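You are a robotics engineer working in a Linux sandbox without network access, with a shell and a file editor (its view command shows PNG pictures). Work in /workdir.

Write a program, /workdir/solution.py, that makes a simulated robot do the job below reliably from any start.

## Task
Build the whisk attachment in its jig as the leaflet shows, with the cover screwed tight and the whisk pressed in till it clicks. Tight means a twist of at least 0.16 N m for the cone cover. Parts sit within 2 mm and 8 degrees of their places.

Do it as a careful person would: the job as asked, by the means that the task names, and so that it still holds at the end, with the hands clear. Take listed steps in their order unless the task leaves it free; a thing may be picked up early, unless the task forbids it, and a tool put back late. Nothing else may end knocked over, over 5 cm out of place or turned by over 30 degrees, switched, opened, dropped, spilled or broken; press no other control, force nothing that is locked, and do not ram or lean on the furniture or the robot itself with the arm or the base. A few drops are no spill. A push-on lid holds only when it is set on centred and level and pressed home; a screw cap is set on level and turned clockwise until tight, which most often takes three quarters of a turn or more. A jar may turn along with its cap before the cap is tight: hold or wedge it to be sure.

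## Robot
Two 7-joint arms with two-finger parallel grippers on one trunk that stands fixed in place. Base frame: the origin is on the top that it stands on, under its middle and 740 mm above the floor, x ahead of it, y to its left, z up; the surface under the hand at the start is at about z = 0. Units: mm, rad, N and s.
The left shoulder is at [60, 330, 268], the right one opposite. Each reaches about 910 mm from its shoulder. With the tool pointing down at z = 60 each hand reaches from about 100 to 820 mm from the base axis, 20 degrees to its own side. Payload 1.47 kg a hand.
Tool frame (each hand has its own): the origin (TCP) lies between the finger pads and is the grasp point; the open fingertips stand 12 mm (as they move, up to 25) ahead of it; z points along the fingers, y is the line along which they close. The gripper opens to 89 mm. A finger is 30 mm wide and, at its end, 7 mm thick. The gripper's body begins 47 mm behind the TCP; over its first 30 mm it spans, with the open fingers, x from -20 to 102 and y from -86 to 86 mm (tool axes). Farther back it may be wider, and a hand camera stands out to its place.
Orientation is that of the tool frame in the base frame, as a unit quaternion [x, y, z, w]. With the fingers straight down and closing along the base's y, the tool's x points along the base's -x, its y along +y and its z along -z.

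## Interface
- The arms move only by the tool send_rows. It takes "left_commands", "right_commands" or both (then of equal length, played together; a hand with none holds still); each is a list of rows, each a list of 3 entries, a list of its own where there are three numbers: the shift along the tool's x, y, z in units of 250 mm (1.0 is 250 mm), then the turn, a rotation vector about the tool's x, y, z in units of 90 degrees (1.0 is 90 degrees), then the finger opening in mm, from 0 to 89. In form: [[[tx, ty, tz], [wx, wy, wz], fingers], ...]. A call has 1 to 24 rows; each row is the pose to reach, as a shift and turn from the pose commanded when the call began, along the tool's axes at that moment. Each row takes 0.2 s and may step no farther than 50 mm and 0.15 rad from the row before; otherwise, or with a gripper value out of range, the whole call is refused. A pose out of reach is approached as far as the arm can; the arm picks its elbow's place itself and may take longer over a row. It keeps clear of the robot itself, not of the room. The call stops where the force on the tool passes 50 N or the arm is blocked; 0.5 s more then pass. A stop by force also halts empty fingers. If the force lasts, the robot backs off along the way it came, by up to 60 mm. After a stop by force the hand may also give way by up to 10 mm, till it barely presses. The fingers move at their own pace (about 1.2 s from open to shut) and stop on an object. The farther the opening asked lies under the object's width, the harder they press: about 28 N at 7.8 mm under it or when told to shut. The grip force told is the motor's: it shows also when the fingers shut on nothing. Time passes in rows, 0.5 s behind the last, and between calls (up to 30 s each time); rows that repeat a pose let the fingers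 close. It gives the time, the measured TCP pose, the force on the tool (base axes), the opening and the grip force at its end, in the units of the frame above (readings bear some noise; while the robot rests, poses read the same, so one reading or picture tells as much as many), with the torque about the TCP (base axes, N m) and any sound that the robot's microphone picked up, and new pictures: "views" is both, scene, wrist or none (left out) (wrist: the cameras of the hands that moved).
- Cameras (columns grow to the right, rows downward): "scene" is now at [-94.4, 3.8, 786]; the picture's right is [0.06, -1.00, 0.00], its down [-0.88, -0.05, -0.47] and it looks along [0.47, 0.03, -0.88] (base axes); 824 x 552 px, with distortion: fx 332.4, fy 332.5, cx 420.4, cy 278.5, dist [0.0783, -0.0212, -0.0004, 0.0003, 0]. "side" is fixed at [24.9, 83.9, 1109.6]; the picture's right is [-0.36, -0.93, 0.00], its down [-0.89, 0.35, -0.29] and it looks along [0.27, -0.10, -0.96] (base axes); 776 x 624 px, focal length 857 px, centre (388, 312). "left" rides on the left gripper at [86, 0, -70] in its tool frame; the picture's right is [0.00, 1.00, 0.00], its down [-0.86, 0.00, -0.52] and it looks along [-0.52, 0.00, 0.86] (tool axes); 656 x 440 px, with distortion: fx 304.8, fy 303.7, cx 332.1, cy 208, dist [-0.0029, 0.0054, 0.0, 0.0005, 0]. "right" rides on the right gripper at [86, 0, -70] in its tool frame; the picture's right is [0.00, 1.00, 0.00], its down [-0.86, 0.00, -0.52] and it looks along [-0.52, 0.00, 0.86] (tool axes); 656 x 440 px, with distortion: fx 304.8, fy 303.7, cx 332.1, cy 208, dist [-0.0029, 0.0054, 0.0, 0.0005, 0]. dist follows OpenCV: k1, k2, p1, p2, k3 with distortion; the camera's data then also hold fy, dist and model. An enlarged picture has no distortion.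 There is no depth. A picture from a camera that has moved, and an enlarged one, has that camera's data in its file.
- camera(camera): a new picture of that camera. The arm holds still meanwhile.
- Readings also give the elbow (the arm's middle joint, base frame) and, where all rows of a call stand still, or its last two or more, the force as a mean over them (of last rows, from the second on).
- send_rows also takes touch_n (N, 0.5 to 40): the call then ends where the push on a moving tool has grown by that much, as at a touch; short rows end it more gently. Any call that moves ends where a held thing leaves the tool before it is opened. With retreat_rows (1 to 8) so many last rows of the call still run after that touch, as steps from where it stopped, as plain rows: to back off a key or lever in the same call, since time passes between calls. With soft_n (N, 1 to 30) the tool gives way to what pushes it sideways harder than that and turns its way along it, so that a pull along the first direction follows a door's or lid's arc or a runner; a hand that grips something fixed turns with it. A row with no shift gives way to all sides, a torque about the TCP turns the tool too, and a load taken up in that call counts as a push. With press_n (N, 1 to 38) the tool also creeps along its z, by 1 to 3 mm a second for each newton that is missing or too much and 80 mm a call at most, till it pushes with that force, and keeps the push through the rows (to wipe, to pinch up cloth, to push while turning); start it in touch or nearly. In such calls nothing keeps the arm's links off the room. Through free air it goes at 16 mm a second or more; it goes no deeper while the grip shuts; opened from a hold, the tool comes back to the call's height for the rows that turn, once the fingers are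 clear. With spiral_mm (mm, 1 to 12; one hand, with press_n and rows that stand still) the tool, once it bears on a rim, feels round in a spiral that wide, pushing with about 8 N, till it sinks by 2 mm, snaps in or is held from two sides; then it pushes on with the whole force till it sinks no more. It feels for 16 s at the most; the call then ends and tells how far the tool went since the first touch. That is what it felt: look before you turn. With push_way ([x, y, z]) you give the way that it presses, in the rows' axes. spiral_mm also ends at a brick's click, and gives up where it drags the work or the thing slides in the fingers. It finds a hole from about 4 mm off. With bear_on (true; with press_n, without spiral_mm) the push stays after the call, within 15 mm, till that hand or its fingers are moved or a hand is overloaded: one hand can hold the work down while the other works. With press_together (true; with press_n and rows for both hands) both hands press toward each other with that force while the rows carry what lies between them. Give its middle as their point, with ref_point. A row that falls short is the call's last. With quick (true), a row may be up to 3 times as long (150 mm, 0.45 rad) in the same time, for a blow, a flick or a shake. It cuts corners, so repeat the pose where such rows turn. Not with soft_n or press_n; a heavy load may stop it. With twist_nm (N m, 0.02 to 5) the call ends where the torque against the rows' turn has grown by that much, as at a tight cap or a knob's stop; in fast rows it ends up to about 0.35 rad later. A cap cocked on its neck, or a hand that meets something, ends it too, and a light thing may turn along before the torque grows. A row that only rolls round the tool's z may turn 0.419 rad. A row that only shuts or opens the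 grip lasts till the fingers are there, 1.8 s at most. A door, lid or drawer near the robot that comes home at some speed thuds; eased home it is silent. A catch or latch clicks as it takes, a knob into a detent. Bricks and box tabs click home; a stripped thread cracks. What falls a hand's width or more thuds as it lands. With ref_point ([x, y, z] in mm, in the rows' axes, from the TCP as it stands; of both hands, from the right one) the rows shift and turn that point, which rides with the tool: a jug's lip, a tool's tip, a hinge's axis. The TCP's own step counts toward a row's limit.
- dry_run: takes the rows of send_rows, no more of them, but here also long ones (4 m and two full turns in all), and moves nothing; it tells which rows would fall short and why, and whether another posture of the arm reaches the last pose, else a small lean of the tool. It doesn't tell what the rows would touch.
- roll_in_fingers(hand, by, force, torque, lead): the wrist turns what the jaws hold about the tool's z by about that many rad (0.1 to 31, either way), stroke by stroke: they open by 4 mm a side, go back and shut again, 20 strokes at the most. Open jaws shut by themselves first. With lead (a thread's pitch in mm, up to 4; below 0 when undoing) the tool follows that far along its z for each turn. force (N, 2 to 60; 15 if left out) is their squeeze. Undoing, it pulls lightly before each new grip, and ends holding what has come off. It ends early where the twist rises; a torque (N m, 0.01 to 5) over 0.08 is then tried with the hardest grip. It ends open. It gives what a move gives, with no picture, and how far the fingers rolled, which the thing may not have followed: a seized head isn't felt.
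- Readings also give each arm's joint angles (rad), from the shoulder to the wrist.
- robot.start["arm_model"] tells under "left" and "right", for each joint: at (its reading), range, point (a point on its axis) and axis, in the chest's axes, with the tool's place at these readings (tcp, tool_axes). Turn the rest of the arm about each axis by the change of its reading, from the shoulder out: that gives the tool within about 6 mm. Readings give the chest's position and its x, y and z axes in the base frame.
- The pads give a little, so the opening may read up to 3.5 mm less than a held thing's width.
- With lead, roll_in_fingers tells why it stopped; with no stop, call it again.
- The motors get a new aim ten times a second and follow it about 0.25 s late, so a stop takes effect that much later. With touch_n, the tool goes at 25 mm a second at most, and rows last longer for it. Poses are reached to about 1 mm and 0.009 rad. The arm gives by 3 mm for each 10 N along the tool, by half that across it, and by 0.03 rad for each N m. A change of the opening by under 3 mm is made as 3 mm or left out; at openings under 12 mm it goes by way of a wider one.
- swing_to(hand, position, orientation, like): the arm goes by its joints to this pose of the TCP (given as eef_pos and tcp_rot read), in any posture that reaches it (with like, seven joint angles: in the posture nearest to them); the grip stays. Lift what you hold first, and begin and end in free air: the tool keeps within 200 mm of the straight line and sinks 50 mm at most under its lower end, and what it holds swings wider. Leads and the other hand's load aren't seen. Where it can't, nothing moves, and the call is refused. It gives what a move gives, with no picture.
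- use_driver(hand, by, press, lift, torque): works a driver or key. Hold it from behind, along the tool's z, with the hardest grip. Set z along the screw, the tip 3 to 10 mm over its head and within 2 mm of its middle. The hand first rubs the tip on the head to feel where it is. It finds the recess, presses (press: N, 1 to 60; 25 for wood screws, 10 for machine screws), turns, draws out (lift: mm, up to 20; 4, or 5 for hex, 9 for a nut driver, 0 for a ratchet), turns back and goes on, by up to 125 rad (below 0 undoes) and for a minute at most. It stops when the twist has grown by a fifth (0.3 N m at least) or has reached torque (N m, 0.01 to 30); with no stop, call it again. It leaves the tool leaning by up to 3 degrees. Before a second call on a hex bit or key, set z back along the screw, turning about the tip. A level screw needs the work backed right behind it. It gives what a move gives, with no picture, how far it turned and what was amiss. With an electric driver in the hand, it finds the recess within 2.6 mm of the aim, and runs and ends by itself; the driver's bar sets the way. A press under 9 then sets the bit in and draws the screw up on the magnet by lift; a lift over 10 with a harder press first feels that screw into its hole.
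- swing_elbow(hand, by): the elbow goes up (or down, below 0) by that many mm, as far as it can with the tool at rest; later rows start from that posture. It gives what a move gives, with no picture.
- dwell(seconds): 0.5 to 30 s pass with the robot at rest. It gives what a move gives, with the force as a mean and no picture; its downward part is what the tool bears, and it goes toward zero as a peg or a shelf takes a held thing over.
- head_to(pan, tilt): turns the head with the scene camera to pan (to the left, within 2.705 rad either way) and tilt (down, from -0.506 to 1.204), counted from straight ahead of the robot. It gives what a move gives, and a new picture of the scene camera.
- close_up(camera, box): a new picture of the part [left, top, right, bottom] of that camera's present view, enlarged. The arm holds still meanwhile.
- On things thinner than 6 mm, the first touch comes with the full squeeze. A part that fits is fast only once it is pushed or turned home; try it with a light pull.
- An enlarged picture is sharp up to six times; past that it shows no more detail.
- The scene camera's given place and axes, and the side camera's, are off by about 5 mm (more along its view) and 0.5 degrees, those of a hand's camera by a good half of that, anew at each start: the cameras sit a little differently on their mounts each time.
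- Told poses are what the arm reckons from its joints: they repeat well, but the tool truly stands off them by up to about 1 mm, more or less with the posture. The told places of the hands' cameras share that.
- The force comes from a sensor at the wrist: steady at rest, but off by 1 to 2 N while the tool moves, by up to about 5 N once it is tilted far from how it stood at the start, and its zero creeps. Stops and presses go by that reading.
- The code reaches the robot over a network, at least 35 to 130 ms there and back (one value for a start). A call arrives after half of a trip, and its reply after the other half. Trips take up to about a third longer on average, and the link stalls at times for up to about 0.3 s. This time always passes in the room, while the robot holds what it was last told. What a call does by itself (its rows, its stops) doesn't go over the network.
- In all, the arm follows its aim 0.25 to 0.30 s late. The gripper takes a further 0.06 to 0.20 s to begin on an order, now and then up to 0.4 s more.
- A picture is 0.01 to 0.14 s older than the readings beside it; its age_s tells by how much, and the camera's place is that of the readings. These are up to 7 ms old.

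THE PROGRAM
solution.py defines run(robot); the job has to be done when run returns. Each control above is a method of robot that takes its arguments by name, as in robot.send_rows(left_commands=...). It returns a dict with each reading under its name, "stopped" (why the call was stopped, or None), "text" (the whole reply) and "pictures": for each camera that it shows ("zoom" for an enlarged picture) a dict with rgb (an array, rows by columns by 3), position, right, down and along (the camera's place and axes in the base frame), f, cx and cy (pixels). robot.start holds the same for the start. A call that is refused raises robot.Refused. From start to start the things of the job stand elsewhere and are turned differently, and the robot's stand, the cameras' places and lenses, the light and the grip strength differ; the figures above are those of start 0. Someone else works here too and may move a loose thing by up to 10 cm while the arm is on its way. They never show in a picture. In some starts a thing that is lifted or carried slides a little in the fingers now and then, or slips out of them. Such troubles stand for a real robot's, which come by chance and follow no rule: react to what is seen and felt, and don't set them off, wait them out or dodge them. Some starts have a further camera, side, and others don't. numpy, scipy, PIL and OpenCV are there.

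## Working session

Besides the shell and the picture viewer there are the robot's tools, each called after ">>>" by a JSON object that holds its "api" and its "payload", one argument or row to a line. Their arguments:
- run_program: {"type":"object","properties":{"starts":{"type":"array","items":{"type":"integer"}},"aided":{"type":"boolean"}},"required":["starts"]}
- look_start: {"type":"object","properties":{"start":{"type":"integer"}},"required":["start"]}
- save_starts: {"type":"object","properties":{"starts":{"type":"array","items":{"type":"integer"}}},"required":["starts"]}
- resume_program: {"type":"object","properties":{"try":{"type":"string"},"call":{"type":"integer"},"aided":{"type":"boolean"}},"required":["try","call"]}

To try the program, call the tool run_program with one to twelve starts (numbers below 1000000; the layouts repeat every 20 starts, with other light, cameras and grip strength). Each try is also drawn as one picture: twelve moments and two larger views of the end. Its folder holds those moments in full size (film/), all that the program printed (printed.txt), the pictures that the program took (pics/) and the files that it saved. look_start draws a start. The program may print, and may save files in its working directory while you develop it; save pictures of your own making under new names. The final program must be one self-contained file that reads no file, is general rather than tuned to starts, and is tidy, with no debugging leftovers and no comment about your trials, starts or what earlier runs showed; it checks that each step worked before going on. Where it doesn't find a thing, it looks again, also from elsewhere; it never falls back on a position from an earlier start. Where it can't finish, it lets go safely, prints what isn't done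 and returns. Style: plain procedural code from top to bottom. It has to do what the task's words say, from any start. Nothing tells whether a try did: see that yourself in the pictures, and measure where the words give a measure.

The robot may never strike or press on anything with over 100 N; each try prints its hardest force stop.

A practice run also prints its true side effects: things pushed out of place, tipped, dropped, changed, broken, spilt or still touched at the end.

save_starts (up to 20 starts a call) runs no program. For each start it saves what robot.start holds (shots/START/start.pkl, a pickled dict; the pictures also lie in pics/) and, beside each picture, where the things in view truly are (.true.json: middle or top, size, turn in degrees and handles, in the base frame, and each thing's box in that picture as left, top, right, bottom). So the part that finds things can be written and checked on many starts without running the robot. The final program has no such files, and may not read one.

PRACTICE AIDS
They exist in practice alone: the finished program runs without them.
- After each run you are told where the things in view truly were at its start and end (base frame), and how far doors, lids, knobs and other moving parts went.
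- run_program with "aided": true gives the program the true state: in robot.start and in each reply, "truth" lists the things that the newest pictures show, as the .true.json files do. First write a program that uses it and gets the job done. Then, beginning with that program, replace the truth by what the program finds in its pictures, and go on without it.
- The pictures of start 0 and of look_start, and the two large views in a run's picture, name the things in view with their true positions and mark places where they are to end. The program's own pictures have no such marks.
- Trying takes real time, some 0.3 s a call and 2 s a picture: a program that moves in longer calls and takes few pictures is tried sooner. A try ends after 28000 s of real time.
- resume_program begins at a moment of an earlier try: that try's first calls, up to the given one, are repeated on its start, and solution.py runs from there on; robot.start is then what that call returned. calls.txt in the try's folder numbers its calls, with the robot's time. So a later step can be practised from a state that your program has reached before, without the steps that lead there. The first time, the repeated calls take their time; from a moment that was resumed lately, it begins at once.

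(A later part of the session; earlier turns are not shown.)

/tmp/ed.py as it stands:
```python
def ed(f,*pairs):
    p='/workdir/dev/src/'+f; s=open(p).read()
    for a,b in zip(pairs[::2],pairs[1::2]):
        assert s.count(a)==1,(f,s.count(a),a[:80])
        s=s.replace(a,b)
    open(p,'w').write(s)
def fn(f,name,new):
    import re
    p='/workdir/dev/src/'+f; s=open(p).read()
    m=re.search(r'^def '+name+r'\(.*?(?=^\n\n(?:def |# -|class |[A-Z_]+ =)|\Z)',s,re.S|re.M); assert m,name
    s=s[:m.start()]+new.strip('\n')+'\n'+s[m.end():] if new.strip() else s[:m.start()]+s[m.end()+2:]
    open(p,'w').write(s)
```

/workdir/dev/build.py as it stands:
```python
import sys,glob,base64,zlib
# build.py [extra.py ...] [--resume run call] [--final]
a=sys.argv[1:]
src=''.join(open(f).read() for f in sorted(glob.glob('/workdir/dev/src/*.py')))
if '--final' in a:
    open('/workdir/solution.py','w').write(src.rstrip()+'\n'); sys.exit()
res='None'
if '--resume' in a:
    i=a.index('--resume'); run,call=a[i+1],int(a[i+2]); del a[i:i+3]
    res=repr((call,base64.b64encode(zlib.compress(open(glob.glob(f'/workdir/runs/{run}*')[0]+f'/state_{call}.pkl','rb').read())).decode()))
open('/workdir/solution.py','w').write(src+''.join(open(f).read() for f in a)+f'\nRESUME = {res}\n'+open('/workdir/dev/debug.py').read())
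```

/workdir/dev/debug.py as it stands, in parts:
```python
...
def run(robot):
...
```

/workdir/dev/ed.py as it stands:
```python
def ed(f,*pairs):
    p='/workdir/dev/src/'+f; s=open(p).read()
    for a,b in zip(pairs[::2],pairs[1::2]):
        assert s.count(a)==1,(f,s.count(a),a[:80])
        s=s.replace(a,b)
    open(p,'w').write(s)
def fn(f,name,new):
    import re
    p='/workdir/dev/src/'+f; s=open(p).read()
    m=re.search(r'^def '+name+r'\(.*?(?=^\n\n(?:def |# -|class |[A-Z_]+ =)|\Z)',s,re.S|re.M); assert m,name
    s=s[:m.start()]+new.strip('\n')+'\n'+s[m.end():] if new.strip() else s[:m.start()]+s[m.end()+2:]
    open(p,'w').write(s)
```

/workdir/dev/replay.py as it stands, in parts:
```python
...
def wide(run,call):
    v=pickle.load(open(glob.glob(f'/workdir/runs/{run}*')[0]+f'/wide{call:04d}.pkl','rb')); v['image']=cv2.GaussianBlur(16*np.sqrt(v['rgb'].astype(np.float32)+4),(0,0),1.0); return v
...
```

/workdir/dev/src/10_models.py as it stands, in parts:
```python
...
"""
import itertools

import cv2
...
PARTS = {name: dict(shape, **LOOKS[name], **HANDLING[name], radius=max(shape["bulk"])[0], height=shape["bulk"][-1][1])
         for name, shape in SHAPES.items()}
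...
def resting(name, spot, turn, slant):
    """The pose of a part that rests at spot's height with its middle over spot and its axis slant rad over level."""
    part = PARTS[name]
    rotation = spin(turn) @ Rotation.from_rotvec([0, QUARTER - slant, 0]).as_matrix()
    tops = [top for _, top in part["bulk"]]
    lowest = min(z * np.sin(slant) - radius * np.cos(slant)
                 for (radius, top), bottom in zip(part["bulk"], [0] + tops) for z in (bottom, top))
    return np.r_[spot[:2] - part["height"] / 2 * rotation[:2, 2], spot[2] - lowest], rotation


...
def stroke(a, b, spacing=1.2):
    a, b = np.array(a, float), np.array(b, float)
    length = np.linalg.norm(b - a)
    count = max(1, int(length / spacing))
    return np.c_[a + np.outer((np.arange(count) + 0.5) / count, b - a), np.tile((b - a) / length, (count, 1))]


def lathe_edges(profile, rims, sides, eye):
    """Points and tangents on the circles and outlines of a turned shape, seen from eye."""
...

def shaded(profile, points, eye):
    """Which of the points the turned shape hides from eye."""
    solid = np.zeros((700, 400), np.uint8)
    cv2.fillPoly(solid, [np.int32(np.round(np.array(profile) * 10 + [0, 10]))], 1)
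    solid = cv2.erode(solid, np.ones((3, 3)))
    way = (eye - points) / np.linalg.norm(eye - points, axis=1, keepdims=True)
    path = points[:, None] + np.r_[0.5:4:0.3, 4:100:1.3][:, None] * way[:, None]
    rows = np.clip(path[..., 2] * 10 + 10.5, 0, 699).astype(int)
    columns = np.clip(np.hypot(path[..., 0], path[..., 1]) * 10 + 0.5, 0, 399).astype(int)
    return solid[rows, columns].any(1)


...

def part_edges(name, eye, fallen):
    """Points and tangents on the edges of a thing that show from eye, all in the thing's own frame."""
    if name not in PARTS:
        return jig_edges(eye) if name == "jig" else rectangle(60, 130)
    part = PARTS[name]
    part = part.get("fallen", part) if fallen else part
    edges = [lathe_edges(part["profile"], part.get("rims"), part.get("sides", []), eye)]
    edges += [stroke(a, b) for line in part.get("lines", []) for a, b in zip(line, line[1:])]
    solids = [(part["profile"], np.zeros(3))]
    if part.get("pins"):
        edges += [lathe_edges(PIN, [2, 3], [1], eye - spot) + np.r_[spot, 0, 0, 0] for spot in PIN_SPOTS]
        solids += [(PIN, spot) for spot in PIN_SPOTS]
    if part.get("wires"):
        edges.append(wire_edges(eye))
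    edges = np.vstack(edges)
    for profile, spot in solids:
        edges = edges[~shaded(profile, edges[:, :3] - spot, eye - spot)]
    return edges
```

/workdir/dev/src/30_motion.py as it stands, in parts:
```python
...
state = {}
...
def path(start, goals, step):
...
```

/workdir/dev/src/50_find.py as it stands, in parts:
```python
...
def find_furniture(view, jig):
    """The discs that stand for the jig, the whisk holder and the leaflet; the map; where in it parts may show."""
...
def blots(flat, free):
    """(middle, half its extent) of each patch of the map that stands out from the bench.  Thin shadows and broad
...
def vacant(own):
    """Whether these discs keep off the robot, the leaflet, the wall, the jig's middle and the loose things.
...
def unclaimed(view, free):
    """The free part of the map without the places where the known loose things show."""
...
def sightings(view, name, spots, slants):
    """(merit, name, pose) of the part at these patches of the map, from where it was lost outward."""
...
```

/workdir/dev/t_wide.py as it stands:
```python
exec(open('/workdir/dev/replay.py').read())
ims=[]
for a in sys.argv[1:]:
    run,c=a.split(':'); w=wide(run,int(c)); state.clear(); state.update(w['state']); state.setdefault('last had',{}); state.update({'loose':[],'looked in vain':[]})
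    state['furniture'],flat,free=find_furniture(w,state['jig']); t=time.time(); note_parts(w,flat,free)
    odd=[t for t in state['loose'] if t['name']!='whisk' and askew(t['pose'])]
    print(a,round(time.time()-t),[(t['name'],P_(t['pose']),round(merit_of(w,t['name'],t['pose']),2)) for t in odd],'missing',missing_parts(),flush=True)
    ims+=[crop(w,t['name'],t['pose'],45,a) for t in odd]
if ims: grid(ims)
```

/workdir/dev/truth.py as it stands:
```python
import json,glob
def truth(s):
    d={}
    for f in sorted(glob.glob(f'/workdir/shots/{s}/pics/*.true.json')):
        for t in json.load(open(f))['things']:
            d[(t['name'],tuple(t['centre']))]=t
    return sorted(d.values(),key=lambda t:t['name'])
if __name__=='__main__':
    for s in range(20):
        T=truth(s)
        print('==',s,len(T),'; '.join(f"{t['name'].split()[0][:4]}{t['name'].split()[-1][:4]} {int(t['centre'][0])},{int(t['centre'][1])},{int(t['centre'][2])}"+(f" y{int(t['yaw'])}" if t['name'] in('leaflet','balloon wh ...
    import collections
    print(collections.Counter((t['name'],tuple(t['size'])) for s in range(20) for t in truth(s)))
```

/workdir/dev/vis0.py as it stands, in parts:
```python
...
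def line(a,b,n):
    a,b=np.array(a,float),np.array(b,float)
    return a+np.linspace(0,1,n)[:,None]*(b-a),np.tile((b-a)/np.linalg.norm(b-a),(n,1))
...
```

```bash
cd /workdir; export OMP_NUM_THREADS=1; python - <<'E'
import sys; sys.path.insert(0,'dev')
from truth import truth
print([(t['name'],t['centre']) for t in truth(17) if 'bearing' in t['name']])
import cProfile,pstats
exec(open('dev/replay.py').read())
w=wide('044_start164',85); state.update(w['state']); state['loose']=state['loose'][:-1]
state['furniture'],flat,free=find_furniture(w,state['jig'])
spots=[(spot, half) for spot, half in blots(flat, unclaimed(w, free)) if half > 36 or vacant(np.array([[*spot[:2], 5, 0]]))]
print([(np.round(s[:2]).tolist(),round(h)) for s,h in spots])
cProfile.run("sightings(w,'sun pinion',spots[:4],[1.24,0])",'tmp/prof')
pstats.Stats('tmp/prof').sort_stats('tottime').print_stats(14)
E
```

```text
[('spindle bearing', [367.0, -7.0, 4.0])]
[([702.0, 124.0], 45), ([694.0, 285.0], 42), ([724.0, 334.0], 41), ([699.0, -242.0], 43), ([726.0, -301.0], 36), ([510.0, 132.0], 5), ([519.0, 141.0], 29), ([515.0, 198.0], 31), ([524.0, -86.0], 34), ([518.0, -152.0], 36), ([511.0, -28.0], 23), ([485.0, -322.0], 9), ([463.0, -136.0], 26), ([445.0, -114.0], 34), ([390.0, -198.0], 30), ([394.0, -257.0], 30), ([381.0, -365.0], 7), ([368.0, -158.0], 42), ([446.0, -131.0], 42), ([324.0, -16.0], 6), ([324.0, 27.0], 29), ([228.0, 75.0], 6), ([162.0, 103.0], 7), ([28.0, 550.0], 45), ([82.0, 599.0], 39), ([28.0, 296.0], 41), ([27.0, -308.0], 45), ([31.0, -554.0], 49), ([93.0, -603.0], 42)]
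Sun Dec 27 00:05:35 2026    tmp/prof

         6866974 function calls (6756174 primitive calls) in 9.646 seconds

   Ordered by: internal time
   List reduced from 216 to 14 due to restriction <14>

   ncalls  tottime  percall  cumtime  percall filename:lineno(function)
   123832    1.450    0.000    5.198    0.000 <string>:199(stroke)
      946    1.341    0.001    1.690    0.002 <string>:218(shaded)
      844    1.068    0.001    1.068    0.001 {matchTemplate}
   887683    0.404    0.000    0.404    0.000 {built-in method numpy.array}
   873275    0.156    0.000    0.156    0.000 {built-in method builtins.isinstance}
      946    0.152    0.000    7.469    0.008 <string>:251(part_edges)
   635977    0.128    0.000    0.128    0.000 {method 'append' of 'list' objects}
    10365    0.118    0.000    0.118    0.000 {method 'reduce' of 'numpy.ufunc' objects}
   123844    0.117    0.000    0.117    0.000 {method 'dot' of 'numpy.ndarray' objects}
   371564    0.115    0.000    0.115    0.000 {method 'ravel' of 'numpy.ndarray' objects}
```

```bash
cd /workdir; export OMP_NUM_THREADS=1; python - <<'E'
import sys; sys.path.insert(0,'dev')
from ed import *
ed('10_models.py','import itertools\n','import functools\nimport itertools\n',
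'''def shaded(profile, points, eye):
    """Which of the points the turned shape hides from eye."""
    solid = np.zeros((700, 400), np.uint8)
    cv2.fillPoly(solid, [np.int32(np.round(np.array(profile) * 10 + [0, 10]))], 1)
    solid = cv2.erode(solid, np.ones((3, 3)))
''','''@functools.cache
def section(profile):
    """The inside of a turned shape's section, in tenths of a millimetre."""
    solid = cv2.fillPoly(np.zeros((700, 400), np.uint8), [np.int32(np.round(np.array(profile) * 10 + [0, 10]))], 1)
    return cv2.erode(solid, np.ones((3, 3)))


def shaded(profile, points, eye):
    """Which of the points the turned shape hides from eye."""
''','return solid[rows, columns].any(1)','return section(tuple(profile))[rows, columns].any(1)',
'''def part_edges(name, eye, fallen):''','''def shape_of(name, fallen):
    return PARTS[name].get("fallen", PARTS[name]) if fallen else PARTS[name]


@functools.cache
def line_edges(name, fallen):
    lines = shape_of(name, fallen).get("lines", [])
    return np.vstack([np.zeros((0, 6))] + [stroke(a, b) for line in lines for a, b in zip(line, line[1:])])


def part_edges(name, eye, fallen):''',
'''    part = PARTS[name]
    part = part.get("fallen", part) if fallen else part
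    edges = [lathe_edges(part["profile"], part.get("rims"), part.get("sides", []), eye)]
    edges += [stroke(a, b) for line in part.get("lines", []) for a, b in zip(line, line[1:])]
''','''    part = shape_of(name, fallen)
    edges = [lathe_edges(part["profile"], part.get("rims"), part.get("sides", []), eye), line_edges(name, fallen)]
''')
E
python dev/t_wide.py 034_start144:144 034_start150:276 044_start164:85 & python dev/t_scene.py 34 57 23; wait
sed -i 's/^DROP_SEED, .*/DROP_SEED, DROP_RANGE, DROP_P = 1, (40, 330), {"*": 0.4, "sun pinion": 0.5}/' dev/drops.py; python dev/build.py dev/drops.py
```

```text
23 22 s bad [] miss [] furn 769
034_start144:144 124 [('carrier', '259.3 78.2 5.9 y168.4 t19.0', np.float64(0.92))] missing ['planet']
034_start150:276 11 [('spindle', '254.9 174.1 13.6 y-152.7 t47.5', np.float64(0.96))] missing []
34 115 s bad [('carrier', [88.0, 47.0, 18.0], 90)] miss ['planet'] furn 769
57 34 s bad [('bearing', [363.0, -5.0, 8.0], 45)] miss [] furn 769
044_start164:85 71 [('sun pinion', '507.2 -48.7 10.6 y97.2 t95.7', np.float64(0.77))] missing []
```

```bash
cd /workdir; sed -i 's/^DROP_SEED, .*/DROP_SEED, DROP_RANGE, DROP_P = 1, (40, 280), {"*": 0.5}/' dev/drops.py; python dev/build.py dev/drops.py; cp -r dev/src dev/src_bak7; python -c "import ast;ast.parse(open('solution.py').read())"
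```

```text
(no output)
```

>>> {"api": "run_program", "payload": {
  "starts": [200,201,202,203,206,208,209,212,213,217]
}}

```text
start 200: the program ran to its end; ended at 768 s after 407 calls; force stops 0; side effects: none; picture: runs/047_start200/film.png
truly, at the start (base frame, mm): gearbox cup middle [160.0, -28.0, 12.0], turned -45.0 degrees; wide bush middle [462.0, 75.0, 4.0], turned -163.0 degrees; sun pinion middle [327.0, -235.0, 15.0], turned -82.0 degrees; planet carrier middle [359.0, 106.0, 11.0], turned -119.0 degrees; planet gear middle [468.0, -50.0, 5.0], turned -40.0 degrees; planet gear middle [296.0, -136.0, 5.0], turned 113.0 degrees; planet gear middle [281.0, 22.0, 5.0], turned 93.0 degrees; ring gear middle [319.0, 199.0, 9.0], turned -178.0 degrees; output spindle middle [414.0, -417.0, 20.0], turned -125.0 degrees; spacer middle [372.0, -224.0, 4.0], turned 25.0 degrees; spindle bearing middle [235.0, -124.0, 4.0], turned -3.0 degrees; cone cover middle [225.0, 302.0, 26.0], turned -8.0 degrees; splash seal middle [335.0, 258.0, 4.0], turned -2.0 degrees; balloon whisk middle [539.0, -338.0, 16.0], turned 64.0 degrees; whisk holder middle [450.0, -250.0, 8.0], turned -90.0 degrees; leaflet middle [626.0, -1.0, 133.0], turned -92.0 degrees
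truly, at the end (base frame, mm): gearbox cup middle [380.0, -50.0, 20.0], turned -91.0 degrees; wide bush middle [380.0, -50.0, 28.0], turned -166.0 degrees; sun pinion middle [380.0, -50.0, 32.0], turned -92.0 degrees; planet carrier middle [381.0, -50.0, 40.0], turned -125.0 degrees; planet gear middle [382.0, -37.0, 42.0], turned -37.0 degrees; planet gear middle [391.0, -58.0, 42.0], turned 41.0 degrees; planet gear middle [369.0, -56.0, 42.0], turned 145.0 degrees; ring gear middle [380.0, -50.0, 38.0], turned -178.0 degrees; output spindle middle [381.0, -50.0, 67.0], turned -125.0 degrees; spacer middle [381.0, -50.0, 59.0], turned 101.0 degrees; spindle bearing middle [381.0, -50.0, 67.0], turned 54.0 degrees; cone cover middle [380.0, -50.0, 50.0], turned 104.0 degrees; splash seal middle [381.0, -50.0, 80.0], turned 2.0 degrees; balloon whisk middle [381.0, -50.0, 154.0], turned -72.0 degrees; whisk holder middle [450.0, -250.0, 8.0], turned -90.0 degrees
Looking again: the sun pinion slipped out of the fingers
Looking again: the carrier slipped out of the fingers
Looking again: the spacer slipped out of the fingers
Looking again: the spacer isn't where it was seen
Looking again: the bearing slipped out of the fingers
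Looking again: the seal isn't to be seen in the fingers
Done: the cover is tight and the whisk has clicked in.

start 201: the program ran to its end; ended at 839 s after 443 calls; force stops 0; side effects: none; picture: runs/047_start201/film.png
truly, at the start (base frame, mm): gearbox cup middle [363.0, 392.0, 12.0], turned 92.0 degrees; wide bush middle [269.0, 265.0, 4.0], turned 97.0 degrees; sun pinion middle [277.0, -167.0, 15.0], turned -82.0 degrees; planet carrier middle [450.0, 150.0, 11.0], turned 101.0 degrees; planet gear middle [277.0, 204.0, 5.0], turned -97.0 degrees; planet gear middle [286.0, 149.0, 5.0], turned -78.0 degrees; planet gear middle [327.0, 172.0, 5.0], turned -171.0 degrees; ring gear middle [474.0, 73.0, 9.0], turned 127.0 degrees; output spindle middle [146.0, 172.0, 20.0], turned 132.0 degrees; spacer middle [292.0, -28.0, 4.0], turned 6.0 degrees; spindle bearing middle [287.0, 52.0, 4.0], turned -168.0 degrees; cone cover middle [341.0, 225.0, 26.0], turned 2.0 degrees; splash seal middle [185.0, -17.0, 4.0], turned -27.0 degrees; balloon whisk middle [459.0, -20.0, 15.0], turned 106.0 degrees; leaflet middle [624.0, 70.0, 133.0], turned -90.0 degrees; whisk holder middle [450.0, -150.0, 8.0], turned -90.0 degrees
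truly, at the end (base frame, mm): gearbox cup middle [380.0, 50.0, 20.0], turned 90.0 degrees; wide bush middle [380.0, 50.0, 28.0], turned 7.0 degrees; sun pinion middle [380.0, 50.0, 32.0], turned -88.0 degrees; planet carrier middle [380.0, 49.0, 40.0], turned 109.0 degrees; planet gear middle [367.0, 45.0, 42.0], turned -71.0 degrees; planet gear middle [390.0, 41.0, 42.0], turned -108.0 degrees; planet gear middle [383.0, 63.0, 42.0], turned 121.0 degrees; ring gear middle [380.0, 49.0, 38.0], turned 118.0 degrees; output spindle middle [380.0, 49.0, 67.0], turned 109.0 degrees; spacer middle [380.0, 49.0, 59.0], turned -21.0 degrees; spindle bearing middle [380.0, 49.0, 67.0], turned -134.0 degrees; cone cover middle [380.0, 50.0, 50.0], turned 14.0 degrees; splash seal middle [380.0, 49.0, 80.0], turned -45.0 degrees; balloon whisk middle [380.0, 49.0, 154.0], turned 141.0 degrees
Looking again: the bush slipped out of the fingers
Looking again: the spindle slipped out of the fingers
Looking again: the spacer slipped out of the fingers
Looking again: the bearing slipped out of the fingers
Looking again: the seal isn't to be seen in the fingers
Looking again: the whisk slipped out of the fingers
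Done: the cover is tight and the whisk has clicked in.

start 202: the program ran to its end; ended at 769 s after 406 calls; force stops 0; side effects: none; picture: runs/047_start202/film.png
truly, at the start (base frame, mm): gearbox cup middle [198.0, 217.0, 12.0], turned -90.0 degrees; wide bush middle [186.0, 54.0, 4.0], turned 87.0 degrees; sun pinion middle [272.0, 46.0, 15.0], turned -145.0 degrees; planet carrier middle [451.0, 190.0, 11.0], turned 77.0 degrees; planet gear middle [460.0, 117.0, 5.0], turned -28.0 degrees; planet gear middle [473.0, -49.0, 5.0], turned -128.0 degrees; planet gear middle [279.0, -63.0, 5.0], turned 38.0 degrees; ring gear middle [296.0, 257.0, 9.0], turned -164.0 degrees; output spindle middle [217.0, -174.0, 20.0], turned 88.0 degrees; spacer middle [459.0, 81.0, 4.0], turned 24.0 degrees; spindle bearing middle [362.0, -97.0, 4.0], turned 165.0 degrees; cone cover middle [355.0, 355.0, 26.0], turned 147.0 degrees; splash seal middle [125.0, 242.0, 4.0], turned 154.0 degrees; balloon whisk middle [339.0, -204.0, 15.0], turned 165.0 degrees; leaflet middle [632.0, 13.0, 133.0], turned -90.0 degrees; whisk holder middle [450.0, -200.0, 8.0], turned -90.0 degrees
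truly, at the end (base frame, mm): gearbox cup middle [380.0, 0.0, 20.0], turned -91.0 degrees; wide bush middle [380.0, 0.0, 28.0], turned 89.0 degrees; sun pinion middle [380.0, 0.0, 32.0], turned -152.0 degrees; planet carrier middle [380.0, 0.0, 40.0], turned 89.0 degrees; planet gear middle [367.0, 0.0, 42.0], turned -61.0 degrees; planet gear middle [387.0, 11.0, 42.0], turned -173.0 degrees; planet gear middle [387.0, -12.0, 42.0], turned 59.0 degrees; ring gear middle [380.0, 0.0, 38.0], turned -168.0 degrees; output spindle middle [381.0, -1.0, 67.0], turned 90.0 degrees; spacer middle [381.0, -1.0, 59.0], turned 47.0 degrees; spindle bearing middle [380.0, -1.0, 67.0], turned -173.0 degrees; cone cover middle [380.0, 0.0, 50.0], turned 163.0 degrees; splash seal middle [381.0, -1.0, 80.0], turned 74.0 degrees; balloon whisk middle [381.0, -1.0, 154.0], turned -91.0 degrees; whisk holder middle [450.0, -200.0, 8.0], turned -90.0 degrees
Looking again: the carrier slipped out of the fingers
Looking again: the spindle slipped out of the fingers
Looking again: the seal isn't where it was seen
Looking again: the whisk slipped out of the fingers
Looking again: stopped in row 3 (right hand): the held thing left the tool; the commanded pose is now the measured one
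Done: the cover is tight and the whisk has clicked in.

start 203: the program ran to its end; ended at 613 s after 244 calls; force stops 0; side effects: none; picture: runs/047_start203/film.png
truly, at the start (base frame, mm): gearbox cup middle [149.0, 206.0, 12.0], turned 130.0 degrees; wide bush middle [355.0, 203.0, 4.0], turned -149.0 degrees; sun pinion middle [187.0, -11.0, 15.0], turned 89.0 degrees; planet carrier middle [271.0, -147.0, 11.0], turned -33.0 degrees; planet gear middle [199.0, 41.0, 5.0], turned -129.0 degrees; planet gear middle [336.0, 118.0, 5.0], turned 177.0 degrees; planet gear middle [215.0, -174.0, 5.0], turned -29.0 degrees; ring gear middle [289.0, 234.0, 9.0], turned 97.0 degrees; output spindle middle [255.0, 154.0, 20.0], turned 115.0 degrees; spacer middle [380.0, -15.0, 4.0], turned -27.0 degrees; spindle bearing middle [136.0, -262.0, 4.0], turned 167.0 degrees; cone cover middle [97.0, 53.0, 26.0], turned -169.0 degrees; splash seal middle [375.0, 295.0, 4.0], turned -77.0 degrees; balloon whisk middle [322.0, 59.0, 21.0], turned -180.0 degrees; leaflet middle [533.0, 25.0, 133.0], turned -91.0 degrees; whisk holder middle [350.0, -200.0, 8.0], turned -90.0 degrees
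truly, at the end (base frame, mm): gearbox cup middle [280.0, 0.0, 20.0], turned 90.0 degrees; wide bush middle [355.0, 204.0, 4.0], turned -149.0 degrees; sun pinion middle [187.0, -11.0, 15.0], turned 89.0 degrees; planet carrier middle [271.0, -147.0, 11.0], turned -33.0 degrees; planet gear middle [199.0, 41.0, 5.0], turned -129.0 degrees; planet gear middle [336.0, 118.0, 5.0], turned 177.0 degrees; planet gear middle [215.0, -174.0, 5.0], turned -29.0 degrees; ring gear middle [289.0, 234.0, 9.0], turned 97.0 degrees; output spindle middle [255.0, 154.0, 20.0], turned 115.0 degrees; spacer middle [380.0, -15.0, 4.0], turned -27.0 degrees; spindle bearing middle [136.0, -262.0, 4.0], turned 167.0 degrees; cone cover middle [97.0, 53.0, 26.0], turned -169.0 degrees; splash seal middle [375.0, 295.0, 4.0], turned -77.0 degrees; balloon whisk middle [307.0, 187.0, 15.0], turned 79.0 degrees; leaflet middle [533.0, 25.0, 133.0], turned -91.0 degrees; whisk holder middle [350.0, -200.0, 8.0], turned -90.0 degrees
Looking again: the whisk slipped out of the fingers
Looking again: the cup isn't where it was seen
Looking again: the cup slipped out of the fingers
Looking again: the fingers have no room at the whisk
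Looking again: the fingers have no room at the whisk
Looking again: the fingers have no room at the whisk
Looking again: the fingers have no room at the whisk
GAVE UP

start 206: the program ran to its end; ended at 880 s after 429 calls; force stops 0; side effects: none; picture: runs/047_start206/film.png
truly, at the start (base frame, mm): gearbox cup middle [463.0, -12.0, 12.0], turned -10.0 degrees; wide bush middle [330.0, 74.0, 4.0], turned -147.0 degrees; sun pinion middle [335.0, -328.0, 15.0], turned -140.0 degrees; planet carrier middle [290.0, 163.0, 11.0], turned 115.0 degrees; planet gear middle [266.0, -223.0, 5.0], turned -23.0 degrees; planet gear middle [133.0, -233.0, 5.0], turned -29.0 degrees; planet gear middle [522.0, -315.0, 5.0], turned -168.0 degrees; ring gear middle [433.0, 254.0, 9.0], turned -4.0 degrees; output spindle middle [471.0, -91.0, 20.0], turned -23.0 degrees; spacer middle [127.0, -47.0, 4.0], turned -160.0 degrees; spindle bearing middle [388.0, -430.0, 4.0], turned -160.0 degrees; cone cover middle [472.0, 161.0, 26.0], turned 19.0 degrees; splash seal middle [219.0, 55.0, 4.0], turned -59.0 degrees; balloon whisk middle [308.0, -145.0, 15.0], turned -162.0 degrees; whisk holder middle [450.0, -300.0, 8.0], turned -90.0 degrees; leaflet middle [624.0, -80.0, 133.0], turned -90.0 degrees
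truly, at the end (base frame, mm): gearbox cup middle [380.0, -100.0, 20.0], turned 91.0 degrees; wide bush middle [380.0, -100.0, 28.0], turned -149.0 degrees; sun pinion middle [380.0, -100.0, 32.0], turned -140.0 degrees; planet carrier middle [379.0, -100.0, 40.0], turned 121.0 degrees; planet gear middle [379.0, -87.0, 42.0], turned -2.0 degrees; planet gear middle [368.0, -107.0, 42.0], turned 57.0 degrees; planet gear middle [391.0, -107.0, 42.0], turned 51.0 degrees; ring gear middle [380.0, -100.0, 38.0], turned -2.0 degrees; output spindle middle [380.0, -100.0, 67.0], turned 2.0 degrees; spacer middle [380.0, -100.0, 59.0], turned 41.0 degrees; spindle bearing middle [380.0, -100.0, 67.0], turned -162.0 degrees; cone cover middle [380.0, -100.0, 50.0], turned 41.0 degrees; splash seal middle [380.0, -100.0, 80.0], turned -65.0 degrees; balloon whisk middle [380.0, -100.0, 154.0], turned -148.0 degrees; whisk holder middle [450.0, -300.0, 8.0], turned -90.0 degrees
Looking again: the cup isn't where it was seen
Looking again: the cup slipped out of the fingers
Looking again: the sun pinion slipped out of the fingers
Looking again: the spacer slipped out of the fingers
Looking again: the seal isn't to be seen in the fingers
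Done: the cover is tight and the whisk has clicked in.

start 208: the program ran to its end; ended at 1022 s after 459 calls; force stops 0; side effects: none; picture: runs/047_start208/film.png
truly, at the start (base frame, mm): gearbox cup middle [119.0, 112.0, 12.0], turned 118.0 degrees; wide bush middle [255.0, 61.0, 4.0], turned 73.0 degrees; sun pinion middle [468.0, 93.0, 15.0], turned -116.0 degrees; planet carrier middle [252.0, 401.0, 11.0], turned 81.0 degrees; planet gear middle [365.0, -53.0, 5.0], turned 168.0 degrees; planet gear middle [425.0, -59.0, 5.0], turned 98.0 degrees; planet gear middle [235.0, -5.0, 5.0], turned 91.0 degrees; ring gear middle [219.0, 231.0, 9.0], turned 88.0 degrees; output spindle middle [359.0, -157.0, 20.0], turned 48.0 degrees; spacer middle [448.0, -256.0, 4.0], turned -22.0 degrees; spindle bearing middle [302.0, -108.0, 4.0], turned 28.0 degrees; cone cover middle [448.0, 335.0, 26.0], turned 33.0 degrees; splash seal middle [237.0, 168.0, 4.0], turned 34.0 degrees; balloon whisk middle [490.0, -271.0, 16.0], turned 71.0 degrees; whisk holder middle [450.0, -150.0, 8.0], turned -90.0 degrees; leaflet middle [625.0, 123.0, 133.0], turned -90.0 degrees
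truly, at the end (base frame, mm): gearbox cup middle [380.0, 50.0, 20.0], turned 91.0 degrees; wide bush middle [380.0, 50.0, 28.0], turned 99.0 degrees; sun pinion middle [380.0, 50.0, 32.0], turned -101.0 degrees; planet carrier middle [380.0, 50.0, 40.0], turned 87.0 degrees; planet gear middle [387.0, 61.0, 42.0], turned -167.0 degrees; planet gear middle [386.0, 38.0, 42.0], turned 177.0 degrees; planet gear middle [367.0, 50.0, 42.0], turned 77.0 degrees; ring gear middle [380.0, 50.0, 38.0], turned 6.0 degrees; output spindle middle [380.0, 50.0, 67.0], turned 87.0 degrees; spacer middle [381.0, 49.0, 59.0], turned 3.0 degrees; spindle bearing middle [380.0, 50.0, 67.0], turned 35.0 degrees; cone cover middle [380.0, 50.0, 50.0], turned 43.0 degrees; splash seal middle [380.0, 50.0, 80.0], turned 39.0 degrees; balloon whisk middle [380.0, 50.0, 154.0], turned -42.0 degrees
Looking again: the cup slipped out of the fingers
Looking again: the carrier slid in the fingers
Looking again: the ring gear slipped out of the fingers
Looking again: the spacer slipped out of the fingers
Looking again: the whisk slid in the fingers
Looking again: the whisk slid in the fingers
Looking again: the whisk slipped out of the fingers
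Done: the cover is tight and the whisk has clicked in.

start 209: the program ran to its end; ended at 1101 s after 503 calls; force stops 0; side effects: none; picture: runs/047_start209/film.png
truly, at the start (base frame, mm): gearbox cup middle [155.0, 119.0, 12.0], turned -63.0 degrees; wide bush middle [174.0, 20.0, 4.0], turned -74.0 degrees; sun pinion middle [303.0, -72.0, 15.0], turned -90.0 degrees; planet carrier middle [358.0, -32.0, 11.0], turned -136.0 degrees; planet gear middle [542.0, -292.0, 5.0], turned 134.0 degrees; planet gear middle [504.0, -175.0, 5.0], turned 159.0 degrees; planet gear middle [510.0, -124.0, 5.0], turned -125.0 degrees; ring gear middle [178.0, -139.0, 9.0], turned 148.0 degrees; output spindle middle [385.0, -269.0, 20.0], turned -55.0 degrees; spacer middle [253.0, -159.0, 4.0], turned -21.0 degrees; spindle bearing middle [490.0, -259.0, 4.0], turned 12.0 degrees; cone cover middle [242.0, -24.0, 26.0], turned 12.0 degrees; splash seal middle [334.0, -202.0, 4.0], turned 31.0 degrees; balloon whisk middle [400.0, -467.0, 16.0], turned 25.0 degrees; leaflet middle [523.0, 69.0, 133.0], turned -46.0 degrees; whisk holder middle [601.0, -247.0, 8.0], turned -45.0 degrees
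truly, at the end (base frame, mm): gearbox cup middle [410.0, -156.0, 20.0], turned -44.0 degrees; wide bush middle [410.0, -156.0, 28.0], turned -89.0 degrees; sun pinion middle [410.0, -156.0, 32.0], turned -96.0 degrees; planet carrier middle [410.0, -156.0, 40.0], turned -137.0 degrees; planet gear middle [419.0, -165.0, 42.0], turned -176.0 degrees; planet gear middle [413.0, -143.0, 42.0], turned 117.0 degrees; planet gear middle [397.0, -159.0, 42.0], turned -115.0 degrees; ring gear middle [410.0, -156.0, 38.0], turned 121.0 degrees; output spindle middle [410.0, -156.0, 67.0], turned -18.0 degrees; spacer middle [410.0, -156.0, 59.0], turned 96.0 degrees; spindle bearing middle [410.0, -155.0, 67.0], turned 46.0 degrees; cone cover middle [410.0, -156.0, 50.0], turned -101.0 degrees; splash seal middle [410.0, -156.0, 80.0], turned -102.0 degrees; balloon whisk middle [410.0, -156.0, 154.0], turned -113.0 degrees
Looking again: the cup slipped out of the fingers
Looking again: the ring gear slipped out of the fingers
Looking again: the spacer slipped out of the fingers
Looking again: the bearing slipped out of the fingers
Looking again: the cover slipped out of the fingers
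Looking again: the seal isn't in its place
Looking again: the whisk slipped out of the fingers
Looking again: stopped in row 3 (right hand): the held thing left the tool; the commanded pose is now the measured one
Done: the cover is tight and the whisk has clicked in.

start 212: the program ran to its end; ended at 627 s after 287 calls; force stops 0; side effects: none; picture: runs/047_start212/film.png
truly, at the start (base frame, mm): gearbox cup middle [290.0, 112.0, 12.0], turned -129.0 degrees; wide bush middle [273.0, 13.0, 4.0], turned -151.0 degrees; sun pinion middle [510.0, -397.0, 15.0], turned -166.0 degrees; planet carrier middle [221.0, -61.0, 11.0], turned 153.0 degrees; planet gear middle [411.0, -258.0, 5.0], turned -155.0 degrees; planet gear middle [191.0, -284.0, 5.0], turned 169.0 degrees; planet gear middle [289.0, -328.0, 5.0], turned 124.0 degrees; ring gear middle [127.0, 82.0, 9.0], turned 70.0 degrees; output spindle middle [501.0, -182.0, 20.0], turned 6.0 degrees; spacer middle [457.0, -6.0, 4.0], turned 16.0 degrees; spindle bearing middle [301.0, -102.0, 4.0], turned -113.0 degrees; cone cover middle [363.0, -317.0, 26.0], turned -172.0 degrees; splash seal middle [387.0, -41.0, 4.0], turned 16.0 degrees; balloon whisk middle [282.0, -184.0, 17.0], turned 153.0 degrees; leaflet middle [633.0, -43.0, 133.0], turned -90.0 degrees; whisk holder middle [450.0, -350.0, 8.0], turned -90.0 degrees
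truly, at the end (base frame, mm): gearbox cup middle [380.0, -149.0, 20.0], turned -91.0 degrees; wide bush middle [380.0, -149.0, 28.0], turned -148.0 degrees; sun pinion middle [380.0, -149.0, 32.0], turned -95.0 degrees; planet carrier middle [380.0, -149.0, 40.0], turned 146.0 degrees; planet gear middle [530.0, -100.0, 7.0], turned 8.0 degrees; planet gear middle [191.0, -284.0, 5.0], turned 169.0 degrees; planet gear middle [289.0, -328.0, 5.0], turned 124.0 degrees; ring gear middle [127.0, 82.0, 9.0], turned 70.0 degrees; output spindle middle [501.0, -182.0, 20.0], turned 6.0 degrees; spacer middle [457.0, -6.0, 4.0], turned 16.0 degrees; spindle bearing middle [301.0, -102.0, 4.0], turned -113.0 degrees; cone cover middle [363.0, -317.0, 26.0], turned -172.0 degrees; splash seal middle [387.0, -41.0, 4.0], turned 16.0 degrees; balloon whisk middle [282.0, -184.0, 17.0], turned 153.0 degrees; leaflet middle [633.0, -43.0, 133.0], turned -90.0 degrees; whisk holder middle [450.0, -350.0, 8.0], turned -90.0 degrees
Looking again: the cup slipped out of the fingers
Looking again: the sun pinion slipped out of the fingers
Looking again: the carrier slipped out of the fingers
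Looking again: the planet slipped out of the fingers
Looking again: the fingers have no room at the planet
Looking again: the fingers have no room at the planet
Looking again: the fingers have no room at the planet
GAVE UP

start 213: the program ran to its end; ended at 904 s after 484 calls; force stops 0; side effects: none; picture: runs/047_start213/film.png
truly, at the start (base frame, mm): gearbox cup middle [395.0, 300.0, 12.0], turned 58.0 degrees; wide bush middle [295.0, 42.0, 4.0], turned 50.0 degrees; sun pinion middle [463.0, 12.0, 15.0], turned 41.0 degrees; planet carrier middle [207.0, 35.0, 11.0], turned 21.0 degrees; planet gear middle [388.0, -198.0, 5.0], turned 63.0 degrees; planet gear middle [354.0, -155.0, 5.0], turned -52.0 degrees; planet gear middle [357.0, -107.0, 5.0], turned 162.0 degrees; ring gear middle [378.0, 121.0, 9.0], turned 162.0 degrees; output spindle middle [406.0, -311.0, 20.0], turned -121.0 degrees; spacer middle [254.0, -100.0, 4.0], turned 109.0 degrees; spindle bearing middle [107.0, -160.0, 4.0], turned -180.0 degrees; cone cover middle [95.0, 112.0, 26.0], turned 152.0 degrees; splash seal middle [301.0, -61.0, 4.0], turned -13.0 degrees; balloon whisk middle [425.0, -67.0, 20.0], turned 165.0 degrees; whisk holder middle [450.0, -200.0, 8.0], turned -90.0 degrees; leaflet middle [630.0, 18.0, 133.0], turned -91.0 degrees
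truly, at the end (base frame, mm): gearbox cup middle [380.0, 0.0, 20.0], turned 89.0 degrees; wide bush middle [380.0, 0.0, 28.0], turned -152.0 degrees; sun pinion middle [380.0, 0.0, 32.0], turned -171.0 degrees; planet carrier middle [380.0, 0.0, 40.0], turned 170.0 degrees; planet gear middle [393.0, 5.0, 42.0], turned -141.0 degrees; planet gear middle [370.0, 9.0, 42.0], turned 76.0 degrees; planet gear middle [378.0, -13.0, 42.0], turned -115.0 degrees; ring gear middle [380.0, 0.0, 38.0], turned 169.0 degrees; output spindle middle [380.0, 0.0, 67.0], turned -71.0 degrees; spacer middle [380.0, 1.0, 59.0], turned 103.0 degrees; spindle bearing middle [380.0, 0.0, 67.0], turned -108.0 degrees; cone cover middle [380.0, 0.0, 50.0], turned 179.0 degrees; splash seal middle [380.0, 0.0, 80.0], turned -61.0 degrees; balloon whisk middle [380.0, 0.0, 154.0], turned -91.0 degrees; whisk holder middle [450.0, -200.0, 8.0], turned -90.0 degrees
Looking again: the carrier slipped out of the fingers
Looking again: the spindle isn't to be seen in the fingers
Looking again: the spindle doesn't go in
Looking again: the bearing slipped out of the fingers
Looking again: the seal isn't to be seen in the fingers
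Done: the cover is tight and the whisk has clicked in.

start 217: the program ran to its end; ended at 416 s after 150 calls; force stops 0; side effects: none; picture: runs/047_start217/film.png
truly, at the start (base frame, mm): gearbox cup middle [117.0, 220.0, 12.0], turned 23.0 degrees; wide bush middle [68.0, -115.0, 4.0], turned -134.0 degrees; sun pinion middle [114.0, -167.0, 15.0], turned 31.0 degrees; planet carrier middle [148.0, -116.0, 11.0], turned 151.0 degrees; planet gear middle [296.0, -166.0, 5.0], turned -114.0 degrees; planet gear middle [188.0, -311.0, 5.0], turned 165.0 degrees; planet gear middle [224.0, -185.0, 5.0], turned 171.0 degrees; ring gear middle [367.0, 117.0, 9.0], turned 139.0 degrees; output spindle middle [205.0, -368.0, 20.0], turned -79.0 degrees; spacer middle [267.0, 84.0, 4.0], turned -75.0 degrees; spindle bearing middle [367.0, -7.0, 4.0], turned -140.0 degrees; cone cover middle [257.0, 185.0, 26.0], turned 74.0 degrees; splash seal middle [362.0, 273.0, 4.0], turned -91.0 degrees; balloon whisk middle [364.0, -7.0, 23.0], turned 123.0 degrees; leaflet middle [524.0, -30.0, 133.0], turned -90.0 degrees; whisk holder middle [350.0, -250.0, 8.0], turned -90.0 degrees
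truly, at the end (base frame, mm): gearbox cup middle [346.0, 324.0, 12.0], turned 160.0 degrees; wide bush middle [68.0, -115.0, 4.0], turned -134.0 degrees; sun pinion middle [114.0, -167.0, 15.0], turned 31.0 degrees; planet carrier middle [148.0, -116.0, 11.0], turned 151.0 degrees; planet gear middle [296.0, -166.0, 5.0], turned -114.0 degrees; planet gear middle [188.0, -311.0, 5.0], turned 165.0 degrees; planet gear middle [224.0, -185.0, 5.0], turned 171.0 degrees; ring gear middle [375.0, 115.0, 9.0], turned 139.0 degrees; output spindle middle [205.0, -368.0, 20.0], turned -79.0 degrees; spacer middle [267.0, 84.0, 4.0], turned -75.0 degrees; spindle bearing middle [367.0, -7.0, 4.0], turned -140.0 degrees; cone cover middle [257.0, 185.0, 26.0], turned 74.0 degrees; splash seal middle [362.0, 273.0, 4.0], turned -91.0 degrees; balloon whisk middle [141.0, 84.0, 15.0], turned -99.0 degrees; whisk holder middle [350.0, -250.0, 8.0], turned -90.0 degrees; leaflet middle [524.0, -30.0, 133.0], turned -90.0 degrees
Looking again: the whisk slipped out of the fingers
Looking again: the cup slipped out of the fingers
Looking again: the cup isn't where it was seen
Looking again: the fingers didn't shut on the cup
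GAVE UP
```

```bash
cd /workdir; for s in 203 217; do echo == $s; grep -E ">>|TROUBLE|NOTED|DROPPED|srchw" runs/047_start$s/log.txt | cut -c1-170; done
```

```text
== 203
[0] >> survey
[31] NOTED 19s whisk 247 59 T87; spindle 257 152; cup 152 205; ring gear 291 232; cover 101 53; planet 202 40; planet 216 -173; planet 337 116; bearing 138 -260; carrier 
[31] >> take whisk
[35]   srchw 243.8 57.8 14.3 y0.2 t86.7 1.35
[38]   srchw 243.7 58.9 14.3 y-0.3 t86.7 1.31
[41] >> put_down left
[45] DROPPED whisk row 9 of 22 [375.9, 194.5, 100.2] w 0.0 None
[45] TROUBLE the whisk slipped out of the fingers
[45] >> survey
[57] NOTED 45s whisk 233 202 T83; spindle 257 152; cup 152 205; ring gear 291 232; cover 101 53; planet 202 40; planet 216 -173; planet 337 116; bearing 138 -260; carrier
[57] >> take cup
[66] TROUBLE the cup isn't where it was seen
[66] >> survey
[79] NOTED 46s whisk 233 202 T83; cup 77 160; spindle 257 152; ring gear 291 232; cover 101 53; planet 202 40; planet 216 -173; planet 337 116; bearing 138 -260; carrier 
[79] >> take cup
[99] >> put_down left
[103] DROPPED cup row 2 of 22 [201.4, 123.6, 91.6] w 0.0 None
[103] TROUBLE the cup slipped out of the fingers
[103] >> survey
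[116] NOTED 42s whisk 233 202 T83; cup 125 140; spindle 257 152; ring gear 291 232; cover 101 53; planet 202 40; planet 216 -173; planet 337 116; bearing 138 -260; carrie
[116] >> take cup
[123] >> line_up right 0
[134] >> take whisk
[140]   srchw 232.5 204.6 5.5 y-13.5 t82.6 1.21
[143]   srchw 228.9 202.1 5.5 y-11.6 t82.6 1.12
[149]   srchw 232.4 206.3 5.5 y-14.5 t82.6 1.18
[149] TROUBLE the fingers have no room at the whisk
[149] >> survey
[162] NOTED 39s whisk 233 202 T83; spindle 257 152; ring gear 291 232; cover 101 53; planet 202 40; planet 216 -173; planet 337 116; bearing 138 -260; carrier 272 -146; s
[162] >> take whisk
[166]   srchw 232.5 204.6 5.5 y-13.5 t82.6 1.18
[169]   srchw 232.6 203.9 5.5 y-13.0 t82.6 1.15
[172]   srchw 233.2 205.9 5.5 y-14.9 t82.6 1.18
[172] TROUBLE the fingers have no room at the whisk
[172] >> survey
[185] NOTED 35s whisk 233 202 T83; spindle 257 152; ring gear 291 232; cover 101 53; planet 202 40; planet 216 -173; bearing 138 -260; planet 337 116; carrier 272 -146; s
[185] >> take whisk
[189]   srchw 233.1 204.4 5.5 y-13.5 t82.6 1.16
[192]   srchw 229.3 202.6 5.5 y-11.5 t82.6 1.13
[198]   srchw 232.5 205.0 5.5 y-13.9 t82.6 1.34
[198] TROUBLE the fingers have no room at the whisk
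[198] >> survey
[211] NOTED 31s whisk 233 202 T83; spindle 257 152; ring gear 291 232; cover 101 53; planet 202 40; planet 216 -173; planet 337 116; bearing 138 -260; carrier 272 -146; s
[211] >> take whisk
[215]   srchw 232.5 204.6 5.5 y-13.5 t82.6 1.16
[218]   srchw 233.3 204.7 5.5 y-14.6 t82.6 1.14
[221]   srchw 232.7 205.0 5.5 y-14.1 t82.6 1.13
[221] TROUBLE the fingers have no room at the whisk
[221] >> survey
[234] NOTED 33s whisk 233 202 T83; spindle 257 152; ring gear 291 232; cover 101 53; planet 202 40; planet 216 -173; planet 337 116; bearing 138 -260; carrier 272 -146; s
[234] >> take whisk
[238]   srchw 233.1 204.4 5.5 y-13.5 t82.6 1.21
[241]   srchw 233.2 205.4 5.5 y-14.7 t82.6 1.16
[244]   srchw 232.4 204.7 5.5 y-14.1 t82.6 1.17
[244] TROUBLE the fingers have no room at the whisk
== 217
[0] >> survey
[31] NOTED 31s whisk 301 -53 T91; cup 119 220; cover 258 185; carrier 148 -115; spindle 204 -365; ring gear 367 116; bush 69 -114; planet 295 -164; seal 363 272; spacer 2
[31] >> take whisk
[33]   srchw 298.8 -51.7 23.3 y34.6 t90.8 1.18
[36] >> put_down right
[40] DROPPED whisk row 10 of 22 [284.7, 2.3, 66.3] w 0.0 None
[40] TROUBLE the whisk slipped out of the fingers
[40] >> survey
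[52] NOTED 20s whisk 281 -47 T91; cup 119 220; cover 258 185; carrier 148 -115; spindle 204 -364; ring gear 367 117; bearing 367 -7; bush 69 -114; seal 363 272; spacer 26
[52] >> take whisk
[54]   srchw 280.5 -45.4 23.5 y71.5 t90.9 1.29
[57] >> put_down right
[65] >> take cup
[74] >> put_down left
[78] DROPPED cup row 9 of 22 [290.4, 201.2, 115.6] w 0.0 None
[78] TROUBLE the cup slipped out of the fingers
[78] >> survey
[90] NOTED 63s whisk 210 47 T83; cover 258 185; spindle 204 -364; carrier 148 -115; bearing 367 -7; bush 69 -114; seal 363 272; spacer 267 84; planet 295 -164; planet 187
[90] >> take cup
[96] >> put_down left
[104] >> take cup
[108] TROUBLE the cup isn't where it was seen
[108] >> survey
[120] NOTED 63s whisk 210 47 T83; cover 258 185; spindle 204 -364; carrier 148 -115; ring gear 375 114; bearing 367 -7; bush 69 -114; seal 364 272; spacer 267 84; planet 
[120] >> take cup
[129] TROUBLE the fingers didn't shut on the cup
[129] >> survey
[141] NOTED 60s whisk 210 47 T83; cover 258 185; spindle 204 -364; carrier 148 -115; ring gear 375 114; bearing 367 -7; bush 69 -114; seal 364 272; spacer 267 84; planet 
[141] >> take cup
[150] TROUBLE the fingers didn't shut on the cup
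```

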